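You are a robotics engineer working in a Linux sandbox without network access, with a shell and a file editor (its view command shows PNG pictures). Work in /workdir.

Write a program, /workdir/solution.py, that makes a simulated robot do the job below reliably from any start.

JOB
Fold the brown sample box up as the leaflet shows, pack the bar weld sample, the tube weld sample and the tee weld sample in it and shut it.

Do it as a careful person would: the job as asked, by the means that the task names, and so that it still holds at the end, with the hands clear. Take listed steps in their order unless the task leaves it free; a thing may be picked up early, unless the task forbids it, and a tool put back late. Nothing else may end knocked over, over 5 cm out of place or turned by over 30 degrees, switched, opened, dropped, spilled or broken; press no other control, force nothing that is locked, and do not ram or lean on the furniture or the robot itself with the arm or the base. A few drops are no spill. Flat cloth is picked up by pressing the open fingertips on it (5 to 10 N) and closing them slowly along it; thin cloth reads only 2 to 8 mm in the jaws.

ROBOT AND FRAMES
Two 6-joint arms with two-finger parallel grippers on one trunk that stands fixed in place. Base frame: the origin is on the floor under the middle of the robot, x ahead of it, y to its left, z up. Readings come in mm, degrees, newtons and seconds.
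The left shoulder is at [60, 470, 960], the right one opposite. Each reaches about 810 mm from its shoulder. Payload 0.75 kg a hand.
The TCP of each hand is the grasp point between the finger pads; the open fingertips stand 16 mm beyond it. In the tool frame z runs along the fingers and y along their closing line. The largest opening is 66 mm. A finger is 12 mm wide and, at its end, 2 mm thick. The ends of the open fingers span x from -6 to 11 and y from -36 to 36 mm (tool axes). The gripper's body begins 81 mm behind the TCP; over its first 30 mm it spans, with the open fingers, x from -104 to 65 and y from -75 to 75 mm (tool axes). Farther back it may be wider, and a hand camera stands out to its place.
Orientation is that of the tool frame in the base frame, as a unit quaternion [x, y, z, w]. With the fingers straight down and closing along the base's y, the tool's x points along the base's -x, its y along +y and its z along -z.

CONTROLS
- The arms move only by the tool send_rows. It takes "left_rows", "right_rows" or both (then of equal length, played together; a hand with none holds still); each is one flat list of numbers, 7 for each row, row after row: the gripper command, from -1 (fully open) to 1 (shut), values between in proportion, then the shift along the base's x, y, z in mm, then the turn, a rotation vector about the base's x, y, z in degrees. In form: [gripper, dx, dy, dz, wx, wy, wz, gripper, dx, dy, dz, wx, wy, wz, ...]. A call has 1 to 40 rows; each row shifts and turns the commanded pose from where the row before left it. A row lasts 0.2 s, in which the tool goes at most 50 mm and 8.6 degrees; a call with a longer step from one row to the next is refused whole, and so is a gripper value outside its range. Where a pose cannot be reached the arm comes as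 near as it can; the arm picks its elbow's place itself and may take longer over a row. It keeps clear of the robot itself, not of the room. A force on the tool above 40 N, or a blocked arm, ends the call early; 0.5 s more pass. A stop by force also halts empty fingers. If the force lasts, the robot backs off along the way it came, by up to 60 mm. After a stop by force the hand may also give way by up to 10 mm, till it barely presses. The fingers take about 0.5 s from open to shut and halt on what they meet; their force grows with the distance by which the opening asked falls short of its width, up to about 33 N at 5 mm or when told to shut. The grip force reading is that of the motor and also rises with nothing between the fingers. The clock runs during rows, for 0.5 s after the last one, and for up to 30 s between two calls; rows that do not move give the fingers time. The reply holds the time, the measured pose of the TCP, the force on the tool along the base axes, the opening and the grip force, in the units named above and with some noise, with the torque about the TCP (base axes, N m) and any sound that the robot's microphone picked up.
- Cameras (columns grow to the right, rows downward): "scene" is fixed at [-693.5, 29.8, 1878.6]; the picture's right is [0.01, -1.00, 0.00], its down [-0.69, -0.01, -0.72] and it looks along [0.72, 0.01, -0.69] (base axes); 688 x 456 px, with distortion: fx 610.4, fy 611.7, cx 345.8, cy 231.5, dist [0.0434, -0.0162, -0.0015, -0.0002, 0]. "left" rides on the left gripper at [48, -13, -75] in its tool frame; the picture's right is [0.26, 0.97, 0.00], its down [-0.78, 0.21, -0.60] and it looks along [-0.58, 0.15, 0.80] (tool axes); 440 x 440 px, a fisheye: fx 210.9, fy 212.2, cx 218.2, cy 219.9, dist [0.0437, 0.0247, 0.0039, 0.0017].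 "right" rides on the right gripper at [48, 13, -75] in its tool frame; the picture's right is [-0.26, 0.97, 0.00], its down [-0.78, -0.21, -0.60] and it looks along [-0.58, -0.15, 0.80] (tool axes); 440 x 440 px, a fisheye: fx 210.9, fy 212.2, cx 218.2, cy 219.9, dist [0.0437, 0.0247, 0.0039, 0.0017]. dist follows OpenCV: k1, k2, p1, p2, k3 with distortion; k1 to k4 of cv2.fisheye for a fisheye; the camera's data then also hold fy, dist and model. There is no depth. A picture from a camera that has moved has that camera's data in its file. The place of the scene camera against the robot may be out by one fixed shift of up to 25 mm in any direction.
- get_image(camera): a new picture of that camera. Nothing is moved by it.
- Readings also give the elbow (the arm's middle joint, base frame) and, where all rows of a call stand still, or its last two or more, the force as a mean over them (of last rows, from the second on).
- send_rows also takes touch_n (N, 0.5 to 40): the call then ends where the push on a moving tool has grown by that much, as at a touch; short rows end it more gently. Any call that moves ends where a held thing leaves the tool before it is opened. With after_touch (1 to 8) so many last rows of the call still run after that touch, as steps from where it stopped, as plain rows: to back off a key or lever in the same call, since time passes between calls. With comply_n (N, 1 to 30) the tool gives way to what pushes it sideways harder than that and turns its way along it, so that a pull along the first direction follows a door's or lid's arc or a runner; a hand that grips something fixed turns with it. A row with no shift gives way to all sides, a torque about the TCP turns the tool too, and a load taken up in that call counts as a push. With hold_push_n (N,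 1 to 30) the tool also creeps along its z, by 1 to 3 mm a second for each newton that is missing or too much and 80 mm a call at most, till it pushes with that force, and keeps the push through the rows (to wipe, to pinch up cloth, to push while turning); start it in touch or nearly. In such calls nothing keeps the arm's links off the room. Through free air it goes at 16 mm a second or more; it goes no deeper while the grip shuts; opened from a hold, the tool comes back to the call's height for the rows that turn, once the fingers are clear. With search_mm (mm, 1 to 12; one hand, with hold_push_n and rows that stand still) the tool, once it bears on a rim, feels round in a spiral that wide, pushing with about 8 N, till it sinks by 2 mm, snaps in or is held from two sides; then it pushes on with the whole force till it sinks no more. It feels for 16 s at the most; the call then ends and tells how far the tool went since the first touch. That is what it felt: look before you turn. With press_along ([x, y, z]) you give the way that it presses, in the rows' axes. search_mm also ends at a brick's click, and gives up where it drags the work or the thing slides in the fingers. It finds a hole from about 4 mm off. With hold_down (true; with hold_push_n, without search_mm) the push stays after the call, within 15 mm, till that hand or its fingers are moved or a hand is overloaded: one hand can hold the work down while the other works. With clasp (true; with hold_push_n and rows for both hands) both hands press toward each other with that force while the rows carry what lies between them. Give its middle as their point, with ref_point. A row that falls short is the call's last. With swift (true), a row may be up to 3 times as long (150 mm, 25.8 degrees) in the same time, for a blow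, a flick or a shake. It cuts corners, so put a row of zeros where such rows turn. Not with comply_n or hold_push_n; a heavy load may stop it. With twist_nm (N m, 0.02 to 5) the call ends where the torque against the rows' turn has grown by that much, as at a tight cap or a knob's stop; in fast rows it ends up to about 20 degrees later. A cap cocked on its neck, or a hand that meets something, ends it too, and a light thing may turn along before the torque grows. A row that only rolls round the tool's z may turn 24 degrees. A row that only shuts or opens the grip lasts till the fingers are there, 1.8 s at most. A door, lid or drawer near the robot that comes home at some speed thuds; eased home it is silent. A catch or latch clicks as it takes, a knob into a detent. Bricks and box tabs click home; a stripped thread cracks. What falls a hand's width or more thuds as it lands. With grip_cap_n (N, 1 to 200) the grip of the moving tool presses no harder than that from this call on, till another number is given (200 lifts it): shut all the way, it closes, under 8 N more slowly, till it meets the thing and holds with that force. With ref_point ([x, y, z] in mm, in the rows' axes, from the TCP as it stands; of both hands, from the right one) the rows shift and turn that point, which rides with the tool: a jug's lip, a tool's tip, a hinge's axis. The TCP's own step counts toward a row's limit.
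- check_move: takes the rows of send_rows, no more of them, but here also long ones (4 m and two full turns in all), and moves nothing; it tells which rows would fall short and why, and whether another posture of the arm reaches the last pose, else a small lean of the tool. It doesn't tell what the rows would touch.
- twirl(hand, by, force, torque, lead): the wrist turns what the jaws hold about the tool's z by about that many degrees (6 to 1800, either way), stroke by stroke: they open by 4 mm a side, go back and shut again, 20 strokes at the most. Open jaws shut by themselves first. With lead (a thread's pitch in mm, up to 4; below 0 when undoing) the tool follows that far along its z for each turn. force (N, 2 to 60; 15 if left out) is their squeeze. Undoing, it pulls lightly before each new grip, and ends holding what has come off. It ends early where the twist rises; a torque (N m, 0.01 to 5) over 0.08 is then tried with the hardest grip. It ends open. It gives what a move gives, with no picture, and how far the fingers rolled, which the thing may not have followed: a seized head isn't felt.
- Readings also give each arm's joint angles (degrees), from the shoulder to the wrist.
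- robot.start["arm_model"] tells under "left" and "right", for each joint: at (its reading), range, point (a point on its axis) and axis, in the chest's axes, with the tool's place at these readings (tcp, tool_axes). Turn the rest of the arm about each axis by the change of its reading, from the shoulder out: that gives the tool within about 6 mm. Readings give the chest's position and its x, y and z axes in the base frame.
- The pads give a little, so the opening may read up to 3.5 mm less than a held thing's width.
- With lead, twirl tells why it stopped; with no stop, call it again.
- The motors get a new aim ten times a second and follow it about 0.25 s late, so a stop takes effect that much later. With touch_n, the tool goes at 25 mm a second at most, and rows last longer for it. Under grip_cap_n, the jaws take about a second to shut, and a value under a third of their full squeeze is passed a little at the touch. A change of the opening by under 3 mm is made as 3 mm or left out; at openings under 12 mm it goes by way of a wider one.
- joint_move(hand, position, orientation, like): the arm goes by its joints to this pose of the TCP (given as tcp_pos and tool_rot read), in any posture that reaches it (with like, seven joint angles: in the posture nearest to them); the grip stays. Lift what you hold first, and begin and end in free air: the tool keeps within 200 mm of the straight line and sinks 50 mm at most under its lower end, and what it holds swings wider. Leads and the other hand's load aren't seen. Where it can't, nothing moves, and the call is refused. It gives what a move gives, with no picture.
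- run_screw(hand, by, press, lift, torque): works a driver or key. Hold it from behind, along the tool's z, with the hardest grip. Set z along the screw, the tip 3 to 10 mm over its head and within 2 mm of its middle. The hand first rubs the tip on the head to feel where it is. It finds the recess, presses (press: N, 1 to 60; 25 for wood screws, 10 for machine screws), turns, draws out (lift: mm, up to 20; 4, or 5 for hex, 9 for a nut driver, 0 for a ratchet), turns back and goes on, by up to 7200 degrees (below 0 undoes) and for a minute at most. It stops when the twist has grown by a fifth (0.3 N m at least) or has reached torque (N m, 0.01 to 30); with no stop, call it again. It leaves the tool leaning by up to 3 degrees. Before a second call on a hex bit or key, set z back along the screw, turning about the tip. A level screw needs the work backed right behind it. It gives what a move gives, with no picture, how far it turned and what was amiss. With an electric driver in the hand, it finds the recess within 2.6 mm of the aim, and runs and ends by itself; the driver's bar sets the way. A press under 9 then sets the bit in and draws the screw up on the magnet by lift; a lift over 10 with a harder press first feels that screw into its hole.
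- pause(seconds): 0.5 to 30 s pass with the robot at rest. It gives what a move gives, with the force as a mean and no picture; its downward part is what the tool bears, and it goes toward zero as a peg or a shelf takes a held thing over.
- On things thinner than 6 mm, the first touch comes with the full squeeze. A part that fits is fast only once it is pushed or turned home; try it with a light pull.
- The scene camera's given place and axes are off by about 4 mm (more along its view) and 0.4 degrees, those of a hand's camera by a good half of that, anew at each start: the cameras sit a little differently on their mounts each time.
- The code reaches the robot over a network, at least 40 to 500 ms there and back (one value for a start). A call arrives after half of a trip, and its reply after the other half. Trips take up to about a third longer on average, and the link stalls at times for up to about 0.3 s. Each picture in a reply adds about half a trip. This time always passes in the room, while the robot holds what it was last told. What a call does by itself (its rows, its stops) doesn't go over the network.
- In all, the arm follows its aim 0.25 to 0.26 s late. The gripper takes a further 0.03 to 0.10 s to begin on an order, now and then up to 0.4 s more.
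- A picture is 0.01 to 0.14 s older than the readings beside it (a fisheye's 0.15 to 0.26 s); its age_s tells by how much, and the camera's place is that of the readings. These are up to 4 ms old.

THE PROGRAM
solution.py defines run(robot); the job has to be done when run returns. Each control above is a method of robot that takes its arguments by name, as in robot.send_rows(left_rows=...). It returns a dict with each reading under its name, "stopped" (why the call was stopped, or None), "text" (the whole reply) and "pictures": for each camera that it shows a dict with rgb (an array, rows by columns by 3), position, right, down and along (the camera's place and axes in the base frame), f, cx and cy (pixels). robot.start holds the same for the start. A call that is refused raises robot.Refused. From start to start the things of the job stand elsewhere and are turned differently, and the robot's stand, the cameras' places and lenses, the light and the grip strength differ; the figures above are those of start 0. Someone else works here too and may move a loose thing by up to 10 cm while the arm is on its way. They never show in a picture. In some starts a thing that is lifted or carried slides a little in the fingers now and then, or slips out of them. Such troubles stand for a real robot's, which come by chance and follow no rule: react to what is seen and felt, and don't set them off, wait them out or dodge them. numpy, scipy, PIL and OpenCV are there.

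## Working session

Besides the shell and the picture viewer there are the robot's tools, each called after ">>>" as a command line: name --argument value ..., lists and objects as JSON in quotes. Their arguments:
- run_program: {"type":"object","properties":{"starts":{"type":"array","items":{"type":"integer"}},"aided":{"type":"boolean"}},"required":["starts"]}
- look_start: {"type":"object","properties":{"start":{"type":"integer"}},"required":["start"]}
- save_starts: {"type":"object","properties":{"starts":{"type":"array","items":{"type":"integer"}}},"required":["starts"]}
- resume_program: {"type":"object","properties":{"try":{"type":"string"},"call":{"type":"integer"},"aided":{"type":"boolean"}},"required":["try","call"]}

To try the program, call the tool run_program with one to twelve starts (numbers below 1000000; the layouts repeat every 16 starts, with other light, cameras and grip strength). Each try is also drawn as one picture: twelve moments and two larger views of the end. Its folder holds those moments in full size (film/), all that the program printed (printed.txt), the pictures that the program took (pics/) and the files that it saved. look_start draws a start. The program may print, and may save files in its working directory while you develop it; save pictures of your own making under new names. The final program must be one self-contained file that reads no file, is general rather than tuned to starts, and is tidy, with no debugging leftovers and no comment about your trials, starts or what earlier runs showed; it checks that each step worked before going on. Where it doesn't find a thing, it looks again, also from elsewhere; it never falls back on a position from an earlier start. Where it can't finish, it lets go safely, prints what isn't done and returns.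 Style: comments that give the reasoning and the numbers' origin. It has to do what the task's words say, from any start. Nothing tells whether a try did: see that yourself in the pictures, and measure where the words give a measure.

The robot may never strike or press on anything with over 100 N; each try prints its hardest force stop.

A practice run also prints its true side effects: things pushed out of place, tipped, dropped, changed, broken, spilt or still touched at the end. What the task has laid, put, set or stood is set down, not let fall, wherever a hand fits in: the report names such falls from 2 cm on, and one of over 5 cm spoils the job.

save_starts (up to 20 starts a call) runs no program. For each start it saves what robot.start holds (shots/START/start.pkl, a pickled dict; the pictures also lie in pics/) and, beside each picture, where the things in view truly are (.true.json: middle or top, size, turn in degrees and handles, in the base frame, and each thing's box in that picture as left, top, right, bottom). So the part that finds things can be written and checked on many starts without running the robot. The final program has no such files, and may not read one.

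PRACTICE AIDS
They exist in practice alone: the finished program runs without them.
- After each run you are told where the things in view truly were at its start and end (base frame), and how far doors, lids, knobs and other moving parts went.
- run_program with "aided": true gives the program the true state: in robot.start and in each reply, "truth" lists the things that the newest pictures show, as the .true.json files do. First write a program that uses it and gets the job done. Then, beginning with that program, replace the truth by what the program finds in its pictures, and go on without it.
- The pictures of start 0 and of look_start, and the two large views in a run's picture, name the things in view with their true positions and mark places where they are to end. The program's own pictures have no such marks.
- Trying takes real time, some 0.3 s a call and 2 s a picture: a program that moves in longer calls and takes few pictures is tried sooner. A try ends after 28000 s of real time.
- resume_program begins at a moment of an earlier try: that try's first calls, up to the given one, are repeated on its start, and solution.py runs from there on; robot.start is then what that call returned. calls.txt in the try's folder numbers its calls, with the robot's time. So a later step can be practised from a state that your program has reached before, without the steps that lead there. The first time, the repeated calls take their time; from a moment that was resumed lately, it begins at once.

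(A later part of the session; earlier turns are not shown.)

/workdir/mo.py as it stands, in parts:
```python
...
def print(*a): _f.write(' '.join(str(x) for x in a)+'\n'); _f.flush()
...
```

```bash
cd /workdir; for r in 076_start102 077_start106; do echo == $r; cat runs/$r/trace.txt | cut -c1-170; done; cp runs/076_start102/rebuilt.pkl maps/075_start102.pkl; cp runs/077_start106/rebuilt.pkl maps/075_start106.pkl
```

```text
== 076_start102
# fits [np.True_, np.True_, np.True_, np.True_, np.True_, np.True_, np.True_, np.True_, np.True_]
# rebuilt @332,71,-5 e-3,4,0 lid=-2(+0) bw=32(-1) 0.4,0.2,-0.2,1.2,2.0,2.3 -0.5,-0.3,0.5,2.8,-0.7,-1.2 740.1351530662942
# [0] 1027s Shut#1
#  hands [('l', '-35,82,0', 1), ('r', '50,-82,0', 1)] 14
1 regain_command:257 flap=66 lw=90 lid=-2 rw=90 lbe=85 bw=32 rbe=85 ls=90 rs=89 wt=92 lfe=90 @=332,71,-5 bar=331,76,751,84 tub=283,70,753,84 tee=377,67,753,-96
2 travel:2280 r e0,-0,1 F3,-0,4 g0.0 rfe=90 fw=89 iw=87
3 come:1313 r e0,-1,-1 F-5,-7,5 g0.0 
4 swing_and_tuck:2059 r e0,-2,0 F-4,-6,20 g0.0 
5 regain_command:257 
6 travel:2280 l e0,3,2 F1,-1,4 g65.9 
7 come:1313 l e1,2,0 F1,1,4 g65.9 
8 trim:360 l e-0,-1,-0 F-2,1,2 g65.9 
9 swing_and_tuck:2062 l e-1,-0,-1 F1,1,-6 g65.9 lid=1 bw=48
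10 swing_and_tuck:2062 l e-1,-0,-1 F-7,6,-1 g65.9 lid=3 lbe=88
11 swing_and_tuck:2062 l e-0,-0,-2 F-6,7,-2 g65.9 lid=6
12 swing_and_tuck:2062 l e-1,1,-1 F-5,10,-1 g65.9 lid=12
13 swing_and_tuck:2062 l e-1,1,-2 F-5,10,1 g65.9 lid=30
14 swing_and_tuck:2062 l e-1,0,1 F-6,12,1 g65.9 lid=48
15 swing_and_tuck:2062 l e-1,-2,1 F-3,6,3 g65.9 lid=62
16 swing_and_tuck:2062 pic0 
17 swing_and_tuck:2068 l e-1,-2,1 F-5,6,3 g38.2 flap=120 lid=71 tee=377,68,753,-96
18 swing_and_tuck:2068 pic1 
19 swing_and_tuck:2069 l e-1,0,1 F-6,11,3 g38.2 flap=126 lid=83
20 swing_and_tuck:2069 pic2 
21 swing_and_tuck:2074 l e-1,-2,1 F7,-12,-3 g60.5 flap=92 lid=86
22 swing_and_tuck:2074 pic3 bar=331,77,751,84
23 swing_and_tuck:2076 l e-4,6,-5 F2,-3,8 g64.7 flap=88 lid=92
24 swing_and_tuck:2076 pic4 
25 swing_and_tuck:2078 r e-0,1,-2 F4,6,-8 g0.0 lbe=90 bar=331,76,751,84
26 swing_and_tuck:2079 l e2,0,-2 F2,-1,-5 g64.4 
27 swing_and_tuck:2079 pic5 
28 travel:2280 r e-2,1,1 F0,1,-6 g65.9 
29 act:2046 
30 travel:2280 l e4,-1,-2 F-1,-0,-5 g64.4 bw=87 rbe=89
31 view_of:2340 pic6 
#   look 31 @332,71,-5 e-4,5,0 flap=87(-15) lid=93(-10) bw=87(+2)
32 travel:2280 l e1,2,-2 F8,-3,-2 g64.4 
33 view_of:2340 pic7 
#   look 33 @332,71,-5 e-0,5,0 flap=87(-19) lid=93(-7) bw=87(+3)
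# ! 33 The box is folded, packed and shut.
34 travel:2280 l e1,0,-2 F0,-0,-5 g64.4 
# end 34 1105s cpu9 flap=87 lw=90 lid=93 rw=90 lbe=89 bw=87 rbe=89 ls=90 rs=90 wt=91 lfe=90 rfe=90 fw=89 iw=88
== 077_start106
# fits [np.True_, np.True_, np.True_, np.True_, np.True_, np.True_, np.True_, np.True_, np.True_]
# rebuilt @370,125,5 e-1,-0,0 lid=-1(-0) bw=35(-0) 0.0,0.1,-0.1,-0.2,0.8,0.4 0.4,-0.1,0.5,-1.2,-0.2,-0.7 738.7947281768019
# [0] 1315s Shut#1
#  hands [('l', '-35,82,0', 1), ('r', '50,-82,0', 1)] 24
1 regain_command:257 flap=66 lw=92 rw=90 lbe=85 bw=35 rbe=85 ls=90 rs=90 wt=92 lfe=90 @=370,125,5 bar=326,117,751,-85 tub=420,134,753,-85 tee=369,124,753,-85
2 travel:2280 r e-2,0,-1 F-8,-6,5 g0.0 rfe=90 fw=89 iw=87
3 come:1313 r e-2,-0,-2 F-9,-7,5 g0.0 
4 trim:360 r e-0,2,-1 F-11,-6,5 g0.0 
5 trim:360 r e2,1,-0 F11,8,-8 g0.0 
6 swing_and_tuck:2059 r e1,-1,-0 F-10,-8,20 g0.0 fw=91
7 regain_command:257 
8 travel:2280 l e1,1,0 F3,-0,4 g66.0 @=370,126,5
9 come:1313 l e1,1,1 F2,1,4 g66.0 
10 trim:360 l e1,-0,-0 F2,1,5 g66.0 
11 swing_and_tuck:2062 l e-2,-0,-3 F-1,1,-6 g66.0 bw=50 tub=420,134,753,-84
12 swing_and_tuck:2062 l e-2,-0,-3 F-7,7,-2 g66.0 lid=4 lbe=88
13 swing_and_tuck:2062 l e-3,0,-3 F-6,8,-1 g66.0 lid=6
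14 swing_and_tuck:2062 l e-2,1,-2 F-6,11,-1 g66.0 lid=13
15 swing_and_tuck:2062 l e-1,1,-3 F-5,11,1 g66.0 lid=31
16 swing_and_tuck:2062 l e-1,2,-2 F-5,12,2 g66.0 lid=49
17 swing_and_tuck:2062 l e-1,1,-3 F-5,12,1 g66.0 lid=62
18 swing_and_tuck:2062 pic0 
19 swing_and_tuck:2068 l e-2,-1,-1 F-4,8,2 g37.7 flap=122 lid=72 @=371,126,5 bar=326,118,751,-85
20 swing_and_tuck:2068 pic1 
21 swing_and_tuck:2069 l e-2,-0,-2 F-7,12,3 g37.7 flap=124 lid=84 tub=420,135,753,-84
22 swing_and_tuck:2069 pic2 
23 swing_and_tuck:2074 l e-1,-1,-1 F7,-13,-2 g60.5 flap=93 bar=327,118,751,-85 tee=369,125,753,-85
24 swing_and_tuck:2074 pic3 
25 swing_and_tuck:2076 l e-3,8,-5 F2,-5,10 g64.9 flap=88 lid=92
26 swing_and_tuck:2076 pic4 
27 swing_and_tuck:2078 r e4,-1,-1 F9,6,-7 g0.0 fw=89 tee=369,124,753,-85
28 swing_and_tuck:2079 l e1,1,-4 F0,1,-5 g64.4 
29 swing_and_tuck:2079 pic5 
30 travel:2280 r e2,-0,-0 F7,-0,3 g66.0 
31 act:2046 
32 travel:2280 l e1,0,0 F-2,1,-6 g64.4 bw=87 rbe=89
33 view_of:2340 pic6 
#   look 33 @371,126,5 e-3,2,0 lid=92(-16) bw=87(+5)
34 travel:2280 l e2,1,-0 F9,-2,-2 g64.4 
35 view_of:2340 pic7 
#   look 35 @371,126,5 e-1,0,0 lid=92(-10) bw=87(+6)
# ! 35 The box is folded, packed and shut.
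36 travel:2280 l e1,-0,-2 F-0,-0,-7 g64.4 
# end 36 1398s cpu9 flap=87 lw=92 lid=92 rw=90 lbe=89 bw=87 rbe=89 ls=90 rs=90 wt=92 lfe=90 rfe=90 fw=89 iw=88
```

```bash
cd /workdir; sed -n '518,560p' runs/075_start102/calls.txt | cut -c1-200; ls runs/075_start102/
```

```text
518 1020.8 s send_rows
519 1022.0 s send_rows
520 1023.2 s send_rows
521 1026.7 s send_rows
522 1026.8 s get_image
523 1033.8 s send_rows
524 1035.0 s send_rows
525 1036.0 s send_rows
526 1037.1 s send_rows
527 1038.5 s send_rows
528 1040.1 s send_rows
529 1041.5 s send_rows
530 1047.7 s send_rows
531 1051.9 s send_rows
532 1053.2 s send_rows
533 1054.0 s send_rows
534 1056.8 s send_rows
535 1060.0 s send_rows
536 1063.7 s send_rows
537 1066.5 s send_rows
538 1069.7 s send_rows
539 1073.5 s send_rows
540 1076.3 s send_rows
541 1077.5 s send_rows
542 1078.7 s send_rows
543 1079.9 s send_rows
544 1081.2 s send_rows
545 1082.0 s joint_move
546 1088.5 s send_rows
547 1088.6 s get_image
548 1094.4 s send_rows
549 1095.7 s send_rows
550 1101.8 s send_rows
551 1102.6 s joint_move
552 1109.8 s send_rows
calls.txt
film
film.png
pics
printed.txt
solution.py
```

```bash
cd /workdir; tail -40 runs/076_start102/calls.txt | awk '{printf "%s:%.1f%s ", $1, $2-p, ($4=="send_rows"?"":substr($4,1,1)); p=$2}'; echo; echo; for s in 102 106 96 98 99 101; do tail -42 runs/075_start$s/calls.txt | awk '{printf "%s:%.1f%s ", $1, $2-p, ($4=="send_rows"?"":substr($4,1,1)); p=$2}'; echo; echo; done; cat runs/075_start102/printed.txt
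```

```text
519:1022.0 520:1.2 521:3.5 522:0.1g 523:0.4g 524:0.2g 525:2.7j 526:6.9 527:1.2 528:1.4 529:0.8j 530:1.6 531:1.4 532:1.1 533:1.6 534:1.4 535:1.4 536:1.4 537:1.4 538:1.4 539:1.2 540:0.2g 541:3.4 542:0.2g 543:2.8 544:0.1g 545:2.3 546:0.2g 547:2.5 548:0.1g 549:3.1 550:1.8 551:0.1g 552:6.9 553:8.7p 554:2.3 555:0.1g 556:10.6 557:0.1g 558:5.3 

511:1011.5 512:1.4 513:2.4 514:0.1g 515:1.9 516:1.0 517:1.0 518:1.5 519:1.2 520:1.2 521:3.5 522:0.1g 523:7.0 524:1.2 525:1.0 526:1.1 527:1.4 528:1.6 529:1.4 530:6.2 531:4.2 532:1.3 533:0.8 534:2.8 535:3.2 536:3.7 537:2.8 538:3.2 539:3.8 540:2.8 541:1.2 542:1.2 543:1.2 544:1.3 545:0.8j 546:6.5 547:0.1g 548:5.8 549:1.3 550:6.1 551:0.8j 552:7.2 

625:1341.1 626:2.9 627:1.2 628:1.6 629:1.0 630:1.0 631:3.4 632:4.3 633:3.0 634:3.4 635:4.0 636:3.0 637:2.6 638:2.5 639:3.2 640:2.0 641:1.0j 642:6.8 643:8.7p 644:1.0j 645:2.6 646:0.3g 647:9.2 648:0.4g 649:9.1 650:1.0 651:0.3g 652:3.4 653:0.2g 654:9.2 655:1.8 656:0.2g 657:9.3 658:1.7 659:0.3g 660:7.3 661:0.3g 662:5.6 663:0.3g 664:8.0 665:0.2g 666:5.4 

607:1202.2 608:0.1g 609:1.8 610:0.1g 611:0.9 612:1.0 613:1.0 614:1.4 615:1.2 616:1.0 617:1.4 618:1.4 619:3.3 620:0.0g 621:1.9 622:1.1 623:0.9 624:1.5 625:1.7 626:1.4 627:1.8 628:0.1g 629:8.1 630:1.2 631:1.0 632:1.4 633:2.1 634:1.4 635:6.0 636:3.4 637:2.8 638:2.8 639:2.4 640:3.0 641:1.8 642:6.6 643:8.6p 644:2.3 645:0.1g 646:10.1 647:0.1g 648:5.2 

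586:1243.4 587:0.2g 588:6.3 589:0.2g 590:1.1 591:1.2 592:1.1 593:1.5 594:1.4 595:1.1 596:1.5 597:1.6 598:3.4 599:0.2g 600:2.0 601:1.1 602:1.1 603:1.5 604:1.9 605:1.3 606:3.1 607:0.2g 608:5.6 609:1.3 610:1.2 611:1.5 612:2.3 613:1.6 614:6.1 615:3.5 616:3.0 617:2.4 618:2.5 619:3.1 620:2.0 621:7.1 622:8.7p 623:2.4 624:0.2g 625:9.7 626:0.2g 627:4.5 

536:1132.2g 537:1.1 538:1.2 539:1.1 540:1.6 541:1.3 542:1.2 543:1.5 544:1.6 545:5.4 546:0.2g 547:2.2 548:1.1 549:1.2 550:1.5 551:1.4 552:1.5 553:2.6 554:0.3g 555:7.3 556:1.4 557:1.2 558:1.1 559:1.6 560:4.2 561:1.5 562:1.2 563:1.2 564:6.3 565:3.6 566:3.0 567:2.8 568:2.6 569:3.1 570:2.0 571:7.2 572:8.8p 573:2.3 574:0.3g 575:9.7 576:0.3g 577:4.6 

540:1304.7 541:0.5g 542:1.6 543:1.4 544:1.3 545:1.8 546:1.6 547:1.5 548:1.7 549:1.9 550:4.3 551:0.5g 552:2.4 553:1.4 554:1.4 555:1.8 556:1.5 557:1.8 558:2.4 559:0.5g 560:8.7 561:1.6 562:1.3 563:1.4 564:1.9 565:2.5 566:1.7 567:1.4 568:6.5 569:3.8 570:3.2 571:2.5 572:2.8 573:3.4 574:2.2 575:7.4 576:9.1p 577:2.6 578:0.6g 579:9.7 580:0.5g 581:4.9 

To pack the three weld samples: the sample is not where it was seen; looking again.
To pack the three weld samples: the sample is not where it was seen; looking again.
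To shut the lid: the flap does not pass behind the front wall; looking again.
Stopped: the lid has sprung open, and its wings would now jam on the ears. Not done: shut the lid.
```

```bash
cd /workdir; sed -n 1,215p src/7_steps.py
```

```text
# ------------------------------------------------------------- hands on card

FLOOR_X, FLOOR_Y = PANEL["floor"].outline[0]


def across(u, z, lean=0, gap=0, finger=0, push=(0, 0), opening=None):
    """A pose with the jaws across a crease: u inward from it, z up, the body leaning inward.

    (u, z) is the inner fingertip's place for finger 1, the outer one's for -1
    and else their middle, with the tips gap apart; opening is what the jaws
    are told, where that differs.
    """
    tool = tool_axes(vec(0, -sin(lean), -cos(lean)), vec(0, -cos(lean), sin(lean)))
    return Pose(vec(0, u, z) + tool[:, 1] * finger * gap / 2, tool,
                gap if opening is None else opening, vec(0, *push))


def backed(pose, distance):
    return lifted(pose, -pose.tool[:, 2] * distance)


def crease_frame(name, along=0):
    """Origin and heading of the frame of across() for a crease that lies on the bench."""
    panel = PANEL[name]
    heading = atan2(panel.outward[0], -panel.outward[1])
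    return panel.hinge * (1, 1, 0) + turn(Z, heading) @ X * along, heading


def on_panel(radius, angle, outside=0, hinge=(0, CARD / 2)):
    """(u, z) of a point on a panel folded up by an angle, or some mm outside it."""
    return hinge + radius * vec(-cos(angle), sin(angle)) - outside * vec(sin(angle), cos(angle))


class Hand:
    """An arm at work in the frame of a way."""

    def __init__(self, job, way):
        self.job, self.way, self.arm = job, way, job.arms[way.side]

    def world(self, pose, place=None):
        x, y, yaw = self.job.tracker.place() if place is None else place
        return moved(self.way.in_box(pose), vec(x, y, self.job.tracker.height() + self.arm.rise), turn(Z, yaw))

    def play(self, *poses, **options):
        self.arm.play(*map(self.world, poses), **options)

    def come(self, hover, pose, check=True):
        """Go to a pose by way of another, from which the box is looked at once more."""
        self.job.travel(self.arm, self.world(hover), rest=2 * check)
        if check:
            self.job.confirm(self.arm)
        self.play(pose, pace=18)
        self.arm.trim()

    def feel_height(self):
        """The hand is pressed down on the flat card, so what it is off its aim is an error in height."""
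        self.arm.rise = np.clip(self.arm.rise + self.arm.error()[2], -4, 4)

    def follow(self):
        """The hand has taken the box along to where it now is; move the frame there too."""
        self.job.tracker.mean[ORIGIN][:2] += self.arm.error()[:2]

    def take_along(self, places, poses, pace=25):
        """Play poses that take the box through some places."""
        tracker = self.job.tracker
        tracker.may_have_moved()
        stations = [(tracker.place(), self.arm.aimed()), *zip(places, poses)]
        try:
            self.arm.play(*poses, pace=pace, rest=1)
        finally:  # even if the move is cut short, the box has come as far as the hand
            now = self.arm.aimed()
            tracker.mean[PLACE], _ = min(stations, key=lambda station: (
                norm(station[1].tip - now.tip) + norm(rotation_vector(station[1].tool @ now.tool.T))))

    def grip(self, pose, what):
        self.play(pose._replace(gap=0), least=3)
        self.check_grip(what)

    def check_grip(self, what):
        # Card reads about 2 mm between the pads, empty jaws 0.
        if not 0.8 < self.arm.opening() < 7:
            raise Setback(f"the jaws did not get the {what}")

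    def let_go(self, gap, distance):
        pose = self.arm.aimed()._replace(gap=gap, push=NO_FORCE)
        self.arm.play(pose, least=3, cap=FULL_GRIP)
        self.arm.play(backed(pose, distance))

    def hold_down(self, pose, force):
        self.come(lifted(pose, 70 * Z), lifted(pose, 8 * Z))
        self.play(pose._replace(push=-force * Z), least=3)


def wall_grip(angle):
    return across(*on_panel(24, angle), max(angle, 60) - 90, 26)


def box_grips(angles):
    """Ways to move the box, and whether they can turn it: by a side wall once one stands."""
    walls = [name for name in ("left side", "right side") if angles[name] > 45]
    if walls:
        return [way for name in walls for along in (-45, 0, 45)
                for way in ways([wall_grip(angles[name])], *crease_frame(name, along))], True
    return [way for y in (0, 205) for heading in (0, 90)
            for way in ways([across(0, CARD, gap=OPEN)], vec(0, y, 0), heading)], False


def carry(hand, path):
    pose = hand.way.keys[0]
    hand.come(backed(pose, 55), pose)
    hand.grip(pose, "side wall")
    hand.take_along(path, [hand.world(pose._replace(gap=0), place) for place in path])
    hand.let_go(20, 55)


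def drag(hand, path):
    """Slide the flat blank under the open fingertips; pads hold on card better than the bench does."""
    pose, press = hand.way.keys[0], 5  # as the arm sets off, its friction adds up to 25 N to the reading
    hand.come(lifted(pose, 80 * Z), lifted(pose, 4 * Z))
    hand.play(pose._replace(push=-10 * Z), least=3)
    hand.feel_height()
    hand.play(pose._replace(push=-press * Z), least=2)
    poses = [hand.world(pose, place) for place in path]
    tips = [hand.arm.aimed().tip] + [p.tip for p in poses]
    pushes = [press * (0.35 * unit(after - before) - Z) for before, after in zip(tips, tips[1:])]
    hand.take_along(path, [p._replace(push=push) for p, push in zip(poses, pushes)], pace=11)
    hand.arm.play(lifted(poses[-1], 3 * Z), least=2)
    hand.arm.play(lifted(poses[-1], 60 * Z))


# ---------------------------------------------------------- hands on samples

TIP_HEIGHT = 7       # above the tee's flange, and well down the flat bar's side
SPREAD = 54          # 9 mm to spare on each side of the widest sample
LIFT, LOAD = 95, 45  # a carried sample, which reaches 45 mm from the fingertips, clears the walls
SHARED_ZONE = vec(400, 50)  # the middle of where both hands can work on the box


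def inspect(job, arm, pose):
    """The sample at a pose, seen afresh and more from above than the hand will come."""
    job.make_room(arm.side)
    tilt = np.cross(pose.tool[:, 2], -Z) * 60
    # From 170 mm back the camera takes the sample in past the fingertips.
    for distance, share in ((170, 0.4), (230, 0.7)):
        job.travel(arm, backed(Pose(pose.tip, turn_by(share * tilt) @ pose.tool), distance), rest=2)
        if any(norm(sample.centre - pose.tip[:2]) < 25 for sample in job.bench.spot_samples(job.picture(arm))):
            break
    else:
        # From afar, a patch of floor by the bench's edge can pass for one more sample.
        if len(job.bench.samples) > job.unpacked():
            job.bench.forget(pose.tip[:2])
    return job.bench.sample_near(pose.tip[:2], 25)


def overhang(tool):
    """How far the lowest corner of the spread fingertips lies below their middle."""
    return abs(tool[..., 2, :2]) @ (6, SPREAD / 2)


def grasps(job, sample):
    """(cost, side, pitch, pose) of the grasps in reach, best first.

    The hand leans to reach farther: along the sample (pitch), a little across
    it, or askew; the closing jaws turn the sample into line.
    """
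    trials = np.array(list(itertools.product(
        (0, 180), (0, -12, 12, -24, 24, -36, 36), (0, -10, 10), (0, -15, 15, -30, 30, -42, 42))))
    half, skew, roll, pitch = trials.T
    tools = turn(Z, sample.heading + half + skew) @ turn(X, roll) @ turn(Y, pitch) @ tool_axes(-Z, Y)
    heights = np.maximum(TIP_HEIGHT, 2 + overhang(tools))
    tips = np.c_[np.tile(sample.centre, (len(tools), 1)), job.tracker.height() + heights]
    balls = hand_balls(tips, tools, SPREAD)
    with job.bench.without([sample]):
        room = job.bench.room(balls, HAND_RADII)
    crowded = -np.minimum(room, 5) - cloud_room(balls, HAND_RADII, job.tracker.shape().cloud()).clip(0, 10)
    found = []
    for side in SIDES:
        margin = path_margin(inverse(side, tips[:, None] + np.outer((0, LIFT), Z), tools[:, None]))
        cost = abs(trials) @ (0, 0.35, 0.5, 0.1) - np.minimum(margin, 20) + crowded
        found += [(cost[k], side, pitch[k], Pose(tips[k], tools[k], SPREAD))
                  for k in np.flatnonzero((margin > job.caution) & (room > -15))]
    return sorted(found, key=lambda grasp: grasp[0])


def check_load(arm):
    if arm.opening() < 1.5:  # the thinnest part, the tee's web, reads over 3
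        raise Setback("the sample is not in the jaws")


def take_up(job, arm, pose):
    """Grip the sample at a pose and lift it; return the pose at which it was held on the bench."""
    sample = job.bench.sample_near(pose.tip[:2], 20)
    job.travel(arm, backed(pose, 50), rest=2)
    if job.bench.bare_spots(sample, job.picture(arm)):
        raise Setback("the sample is not where it was seen")
    arm.play(backed(pose, 25))
    arm.trim()
    arm.play(pose, pace=12, rest=1)
    if arm.error()[2] > 7:
        raise Setback("a finger has landed on the sample")
    # Far from the box, on which the arms are calibrated, the bench's height has to be felt.
    touch = pose._replace(tip=np.r_[pose.tip[:2], job.tracker.height() + overhang(pose.tool)], push=-10 * Z)
    arm.play(touch, least=2, rest=1)
    bench_height = job.tracker.height() + np.clip(arm.error()[2], -5, 8)
    held = Pose(np.r_[pose.tip[:2], bench_height + TIP_HEIGHT], pose.tool, 0)
    arm.play(lifted(pose, (bench_height - job.tracker.height() + 1) * Z), least=2)
    arm.play(held, least=4)
    job.bench.forget(sample.centre)
    check_load(arm)
    arm.play(lifted(held, LIFT * Z))
    check_load(arm)
    return held
```

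```bash
cd /workdir; cat src/2_arm.py
```

```text
# -------------------------------------------------------------------- arms

OPEN = 66
PAD_GIVE = 1.5   # by which a moderate grip reads less than the thing's width
FULL_GRIP = 200  # as grip_cap_n, this lifts the cap

# Where the fingertips are to be, their opening, and the force they are to exert.
Pose = namedtuple("Pose", "tip tool gap push", defaults=(OPEN, NO_FORCE))

# The joints are springs with friction.  Fitted to commands and readings, in
# degrees: the lag from friction, its growth and the sag per N m of the arm's
# own weight, and the give per N m of a push.
LAG = vec(0.28, 0, 0.15, 0.22, 0.05, 0.3)
LAG_PER_NM = vec(0, 0.09, 0.06, 0, 0.1, 0)
SAG_PER_NM = vec(0, 0.14, 0.17, 0, 0.06, 0)
GIVE_PER_NM = vec(0.72, 0.24, 0.26, 1.15, 1.04, 2.9)


def own_weight(tool, axes, places):
    """Torque in N m that the links (about 0.8 kg each) put on each joint."""
    shoulder, _, elbow, wrist = places[:4]
    links = ((2, shoulder + 0.68 * (elbow - shoulder), 0.8), (3, (elbow + wrist) / 2, 0.85),
             (6, wrist + tool @ vec(-10, 0, 100), 0.8))
    torque = np.zeros(6)
    for carriers, centre, mass in links:
        lever = np.cross(axes[:carriers], centre - places[:carriers])
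        torque[:carriers] -= lever[:, 2] * 9.81e-3 * mass
    return torque


class Link:
    """The robot's calls, with the latest readings and a count of clicks heard."""

    def __init__(self, robot):
        self.robot, self.readings, self.clicks, self.arms = robot, robot.start, 0, []

    def move(self, name, **arguments):
        try:
            self.readings = getattr(self.robot, name)(**arguments)
        except self.robot.Refused as refusal:
            raise Setback(f"{name} was refused: {refusal}") from None
        for line in self.readings["text"].splitlines():
            if line.startswith("heard"):
                self.clicks += line.count("click")
        return self.readings

    def wait(self, seconds):
        self.move("pause", seconds=seconds)


class Arm:
    """One arm, moved in true coordinates.

    The force readings are mostly friction, so pushes are not felt for: each
    joint is told to go as far past its aim as the push will bend it back.
    """

    def __init__(self, link, side):
        self.link, self.side = link, side
        link.arms.append(self)
        self.offsets = np.zeros(6)  # true less read joint angles; the tracker sets them
        self.lead = np.zeros(6)     # the way each joint last moved, -1 to 1
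        self.bias = np.zeros(6)     # what trim() has added to the commands
        self.rise = 0               # mm by which the bench feels higher than it looks
        self.gap, self.push, self.cap = OPEN, NO_FORCE, FULL_GRIP
        self.lose_command()

    def reading(self):
        tool = Rotation.from_quat(self.link.readings[self.side + "_tool_rot"]).as_matrix()
        return vec(*self.link.readings[self.side + "_tcp_pos"]), tool

    def joints(self):
        tcp, tool = self.reading()
        return inverse(self.side, tcp + tool @ TIP, tool) + self.offsets

    def opening(self):
        return self.link.readings[self.side + "_finger_gap"]

    def force(self):
        return norm(vec(*self.link.readings[self.side + "_wrist_force"]))

    def aimed(self):
        return Pose(*forward(self.side, self.aim)[:2], self.gap, self.push)

    def error(self):
        return forward(self.side, self.joints())[0] - self.aimed().tip

    def lose_command(self):
        """Rows add up from the commanded pose, which is now only roughly known."""
        self.command, self.aim, self.adrift = self.reading(), self.joints(), True
        self.push = NO_FORCE

    def regain_command(self):
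        """A joint move, to be made in free air, sets the commanded pose outright."""
        if self.adrift:
            tcp, tool = self.reading()
            self.link.move("joint_move", hand=self.side, position=tcp.tolist(),
                           orientation=Rotation.from_matrix(tool).as_quat().tolist(),
                           like=list(self.link.readings[self.side + "_joint angles"]))
            self.command, self.aim, self.adrift = (tcp, tool), self.joints(), False

    def order(self, q, firm=False):
        """The opening and TCP pose to command so that the joints truly come to q."""
        tip, tool, axes, places = forward(self.side, q)
        weight = own_weight(tool, axes, places)
        bend = np.cross(axes, tip - places) @ self.push / 1000 * GIVE_PER_NM
        # Friction opposes the last motion, or the push when that is meant to be firm.
        self.lead = np.clip(10 * bend if firm else self.lead + 10 * (q - self.aim), -1, 1)
        self.aim = q
        told = (q - self.offsets + self.bias + bend - SAG_PER_NM * weight
                + self.lead * (LAG + LAG_PER_NM * abs(weight)))
        tip, tool = forward(self.side, told)[:2]
        return self.gap, tip - tool @ TIP, tool

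    def trace(self, poses, pace=25, least=1, firm=False):
        """Orders along straight lines: pace mm and 6 degrees a row, least rows a pose."""
        orders = []
        for pose in poses:
            start = self.aimed()
            swing = rotation_vector(pose.tool @ start.tool.T)
            gap = start.gap or self.opening()
            for t in steps(max(least, norm(pose.tip - start.tip) / pace, norm(swing) / 6)):
                q = inverse(self.side, start.tip + (pose.tip - start.tip) * t,
                            turn_by(swing * t) @ start.tool)
                if joint_margin(q) < -20 or abs(q - self.aim).max() > 60:
                    self.lose_command()
                    raise Setback(f"the {self.side} arm would fall short")
                self.gap = pose.gap and gap + (pose.gap - gap) * t
                self.push = start.push + (pose.push - start.push) * t
                orders.append(self.order(q, firm))
        return orders

    def sweep(self, path):
        """Orders that run evenly by the joints through a list of joint angles."""
        orders = []
        for goal in path:
            start = self.aim
            marks = [forward(self.side, start + (goal - start) * t) for t in np.linspace(0, 1, 7)]
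            rows = 6 * max(max(norm(b[0] - a[0]) / 45, norm(rotation_vector(b[1] @ a[1].T)) / 7.8)
                           for a, b in zip(marks, marks[1:]))
            orders += [self.order(start + (goal - start) * t) for t in steps(rows)]
        return orders

    def rows(self, orders):
        """Rows for as many orders as fit in a call, and the order behind each row."""
        (tcp, tool), rows, owners = self.command, [], []
        for index, (gap, next_tcp, next_tool) in enumerate(orders):
            shift, swing = next_tcp - tcp, rotation_vector(next_tool @ tool.T)
            count = len(steps(max(norm(shift) / 49, norm(swing) / 8.5)))
            if len(owners) + count > 40:
                break
            rows += [1 - 2 * np.clip(gap / OPEN, 0, 1), *shift / count, *swing / count] * count
            owners += [index] * count
            tcp, tool = next_tcp, next_tool
        return [float(value) for value in rows], owners

    def send(self, orders, rest=0, cap=None):
        """Play orders, then stand still for rest rows; cap limits the squeeze."""
        orders = orders + orders[-1:] * rest
        options = {} if cap in (None, self.cap) else {"grip_cap_n": cap}
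        self.cap = cap or self.cap
        restarts = 0
        while orders:
            rows, owners = self.rows(orders)
            reply = self.link.move("send_rows", **{self.side + "_rows": rows}, **options)
            options, stopped = {}, reply["stopped"]
            # Under a push the command lies some mm beyond the hand, so a slight shortfall does no harm.
            shortfalls = re.findall(r"short by ([\d.]+) mm and ([\d.]+) deg", reply["text"])
            short = any(float(mm) > 6 or float(degrees) > 3 for mm, degrees in shortfalls)
            self.adrift |= bool(shortfalls)
            # Any stop sets both hands' commanded poses to the measured ones.
            if stopped and "left the tool" in stopped and restarts < 3:
                # Card that rolls or slides between the jaws counts as lost; go on.
                row = re.search(r"row (\d+)", stopped)
                orders = orders[owners[min(int(row[1]), len(owners)) - 1] if row else owners[-1]:]
                restarts += 1
                for arm in self.link.arms:
                    arm.command, arm.adrift = arm.reading(), True
                    if arm is not self:
                        arm.send([arm.order(arm.aim)])
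            elif stopped or short or "out of reach" in reply["text"] and not shortfalls:
                for arm in self.link.arms if stopped else [self]:
                    arm.lose_command()
                raise Setback(stopped or f"the {self.side} arm fell short")
            else:
                self.command, orders = orders[owners[-1]][1:], orders[owners[-1] + 1:]

    def play(self, *poses, pace=25, least=1, firm=False, rest=0, cap=None):
        self.send(self.trace(poses, pace, least, firm), rest, cap)

    def trim(self, tolerance=1.5):
        """In free air, take out what the readings show to be left of the error."""
        for _ in range(2):
            if norm(self.error()) < tolerance:
                break
            # A joint that fell short is told to go further; one that overshot only has to turn back.
            error = self.aim - self.joints()
            self.bias = self.bias + 0.8 * error * (error * self.lead > 0)
            self.lead = np.clip(self.lead + 8 * error, -1, 1)
            self.send([self.order(self.aim)], rest=1)
```

```bash
cd /workdir; for r in runs/073_* runs/075_*; do echo -n "$(basename $r): "; python - $r <<'E'
import sys
L=[l.split() for l in open(sys.argv[1]+'/calls.txt')]; t=[float(l[1]) for l in L]; d=[(L[i][0],t[i]-t[i-1],L[i][3]) for i in range(1,len(L))]
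p=[i for i,x in enumerate(d) if x[2]=='pause']; e=p[-1] if p and len(d)-p[-1]<40 else len(d)-6
g=[i for i in range(e-5) if d[i][2]=='get_image'][-1]
print(' '.join(f"{x[1]:.1f}{'' if x[2]=='send_rows' else x[2][0]}" for x in d[g+1:e]))
E
done; ls runs/075_start102/film runs/075_start102/pics | tail -22; python -c "
from PIL import Image
im=Image.open('runs/075_start102/film.png'); print(im.size)"
```

```text
073_start80: 8.6 1.3 1.0 1.1 1.4 2.2 1.4 1.0 5.9 3.4 2.9 2.3 2.4 3.1 1.8 7.1
073_start81: 4.5 1.2 1.0 1.5 2.2 1.4 6.1 3.4 2.9 2.2 2.4 3.1 1.8 5.5
073_start82: 5.6 1.4 1.2 1.1 1.6 2.2 1.6 1.1 1.2 6.2 4.0 3.0 2.4 2.6 3.2 1.9 7.2
073_start83: 5.2 1.2 1.0 1.4 2.0 1.4 1.0 1.0 6.0 3.3 2.9 2.1 2.4 3.1 1.7 6.7
073_start84: 5.6 1.4 1.4 1.2 1.9 2.2 1.6 1.3 1.2 6.3 4.2 3.0 2.5 2.6 3.4 2.0 7.1
073_start85: 8.7 1.2 1.1 1.0 1.5 2.1 1.4 1.1 6.1 3.4 2.9 2.5 2.4 3.1 1.8 7.3
073_start86: 8.8 1.4 1.1 1.2 1.5 2.2 1.5 1.2 1.1 6.0 4.0 3.0 2.3 2.6 3.1 2.0 7.0
073_start87: 5.4 1.1 1.0 1.0 1.3 2.0 1.4 1.0 6.0 3.4 2.8 2.1 2.4 3.0 1.8 7.1
073_start88: 9.0 1.4 1.7 2.4 1.7 6.2 4.2 3.1 2.9 2.6 3.3 2.0 7.5
073_start90: 7.2 1.4 1.2 1.2 1.6 1.8 1.6 1.2 1.3 6.2 4.1 3.0 2.4 2.5 3.3 2.0 7.0
073_start91: 8.6 1.1 1.0 1.0 1.4 2.1 1.4 1.0 5.9 3.4 2.8 2.2 2.4 3.0 1.8 7.4
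073_start94: 1.3j 6.6 1.4 1.1 1.2 1.6 4.0 1.6 1.2 6.0 4.1 2.9 2.9 2.6 3.2 2.0 6.6
075_start101: 8.7 1.6 1.3 1.4 1.9 2.5 1.7 1.4 6.5 3.8 3.2 2.5 2.8 3.4 2.2 7.4
075_start102: 7.0 1.2 1.0 1.1 1.4 1.6 1.4 6.2 4.2 1.3 0.8 2.8 3.2 3.7 2.8 3.2 3.8 2.8 1.2 1.2 1.2 1.3 0.8j 6.5
075_start104: 9.1 1.5 1.3 1.8 2.3 1.7 6.3 3.8 3.1 2.6 2.7 3.3 2.2 7.5
075_start105: 8.4 1.3 1.1 1.6 2.1 1.5 1.2 1.1 6.1 4.1 2.9 2.9 2.5 3.1 2.0 7.1
075_start106: 7.0 1.4 1.2 1.7 1.8 1.6 1.2 6.2 4.0 2.9 1.2 1.6 1.0 1.0 3.4 4.3 3.0 3.4 4.0 3.0 2.6 2.5 3.2 2.0 1.0j 6.8
075_start108: 5.8 1.4 1.1 1.6 2.2 1.6 1.2 1.1 6.2 3.6 3.0 2.9 2.6 3.1 2.0 7.2
075_start109: 8.5 1.2 0.9 1.4 2.0 1.3 0.9 6.0 3.9 2.7 2.2 2.4 2.9 1.8 7.0
075_start110: 6.5 1.2 1.0 1.3 4.2 1.4 0.9 1.0 5.9 3.4 2.8 2.2 2.3 3.0 1.7 6.4
075_start111: 8.4 1.2 1.1 1.4 2.0 1.5 6.1 3.4 2.8 2.8 2.4 3.0 1.9 7.2
075_start96: 8.1 1.2 1.0 1.4 2.1 1.4 6.0 3.4 2.8 2.8 2.4 3.0 1.8 6.6
075_start98: 5.6 1.3 1.2 1.5 2.3 1.6 6.1 3.5 3.0 2.4 2.5 3.1 2.0 7.1
075_start99: 7.3 1.4 1.2 1.1 1.6 4.2 1.5 1.2 1.2 6.3 3.6 3.0 2.8 2.6 3.1 2.0 7.2
538_right.json
538_right.png
540_right.json
540_right.png
544_right.json
544_right.png
546_right.json
546_right.png
548_right.json
548_right.png
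552_right.json
552_right.png
555_left.json
555_left.png
558_left.json
558_left.png
568_left.json
568_left.png
576_left.json
576_left.png
602_left.json
602_left.png
(1280, 1000)
```

```bash
cd /workdir; grep -l "left the tool" runs/06[4-9]*/trace.txt runs/07*/trace.txt | wc -l; grep -h "left the tool" runs/06[4-9]*/trace.txt runs/07*/trace.txt | awk '{print $2}' | sed 's/:.*//' | sort | uniq -c; for f in $(grep -l "swing_and_tuck.*left the tool\|act.*left the tool" runs/06[4-9]*/trace.txt runs/07[0-2]*/trace.txt | head -12); do grep -B2 -A6 "swing_and_tuck.*left the tool" $f | cut -c1-200 | head -24; done | head -70
```

```text
30
      4 act
     42 overbend
     16 pinch
      2 roll
      8 swing_and_tuck
      2 take_up
      1 travel
646 swing_and_tuck:2024 l e7,19,28 F-5,8,31 g66.0 lid=42 bar=418,41,751,57 tee=456,15,753,-123
647 swing_and_tuck:2028 l e8,11,30 F-18,5,25 g55.8 flap=90 tub=376,63,753,-124
648 swing_and_tuck:2029 l e16,44,45 F5,-2,5 g36.0 stopped in row 6 (left hand): the held thing left the tool; the commanded pose i lw=77 flap=141 bar=418,40,751,57 tub=376,62,753,-124
649 swing_and_tuck:2029 r e-1,1,1 F-0,-6,13 g0.0 flap=139
650 swing_and_tuck:2029 l e20,44,42 F10,-6,-1 g45.3 stopped in row 6 (left hand): the force on the tool passed its limit at 40 N (th lid=40 flap=127 @=416,40,-33 bar=418,39,751,57 tub=376,60,753,-124 
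# ! 650 To shut the lid: stopped in row 6 (left hand): the force on the tool passed its limit at 40 N (the readings are from after the stop); the commanded pose is now the measured one; looking again.
651 withdraw:2248 l e3,1,2 F-8,5,-2 g63.6 lid=33 flap=78 @=415,38,-33 bar=418,37,751,57 tub=376,58,753,-124 tee=456,11,753,-123
652 withdraw:2249 l e2,-1,9 F-20,12,-1 g63.3 lbe=89 bar=418,36,751,57
653 withdraw:2248 r e-0,4,9 F-0,-2,2 g17.1 lid=31 bar=418,37,751,57
--
665 come:1313 l e0,-0,-0 F2,1,4 g66.0 
666 swing_and_tuck:2024 l e9,20,30 F-10,8,29 g66.0 lid=42 tee=456,11,753,-123
667 swing_and_tuck:2028 l e14,34,20 F4,-2,0 g38.4 stopped in row 8 (left hand): the held thing left the tool; the commanded pose i flap=142 tee=456,10,753,-123
668 swing_and_tuck:2028 r e-0,0,1 F1,3,8 g0.0 
669 swing_and_tuck:2028 l e14,34,20 F-1,2,2 g38.4 stopped in row 1 (left hand): the held thing left the tool; the commanded pose i 
670 swing_and_tuck:2028 r e0,0,1 F0,-1,10 g0.0 
671 swing_and_tuck:2028 l e15,33,19 F-7,7,9 g39.0 
672 swing_and_tuck:2029 l e21,44,42 F-24,16,24 g39.9 flap=132 @=415,36,-33 tub=376,57,753,-124
673 swing_and_tuck:2032 l e22,53,26 F8,9,13 g54.3 bw=91 lid=22 flap=101 iw=95 @=412,29,-32 bar=415,27,751,58 tub=372,49,753,-123 tee=453,2,753,-122
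674 swing_and_tuck:2028 l e22,54,29 F1,9,20 g36.0 lid=19 flap=123 tub=372,48,753,-123
675 swing_and_tuck:2029 l e13,36,39 F11,-6,4 g33.3 stopped in row 4 (left hand): the held thing left the tool; the commanded pose i lid=41 flap=155 @=406,28,-28 bar=409,26,751,62 tub=365,45,753,-120 t
676 swing_and_tuck:2029 r e2,0,1 F0,2,2 g0.0 stopped in row 1 (left hand): the held thing left the tool; the commanded pose i flap=158
677 swing_and_tuck:2029 l e20,29,32 F8,-0,16 g32.4 lw=75 flap=146 @=405,15,-28 bar=408,14,751,62 tub=365,33,753,-119 tee=449,-8,753,-118
678 swing_and_tuck:2029 r e2,0,2 F0,1,1 g0.0 stopped in row 1 (left hand): the held thing left the tool; the commanded pose i flap=148 @=404,12,-28 bar=408,11,751,63 tub=364,30,753,-119 tee=448,-11,75
```

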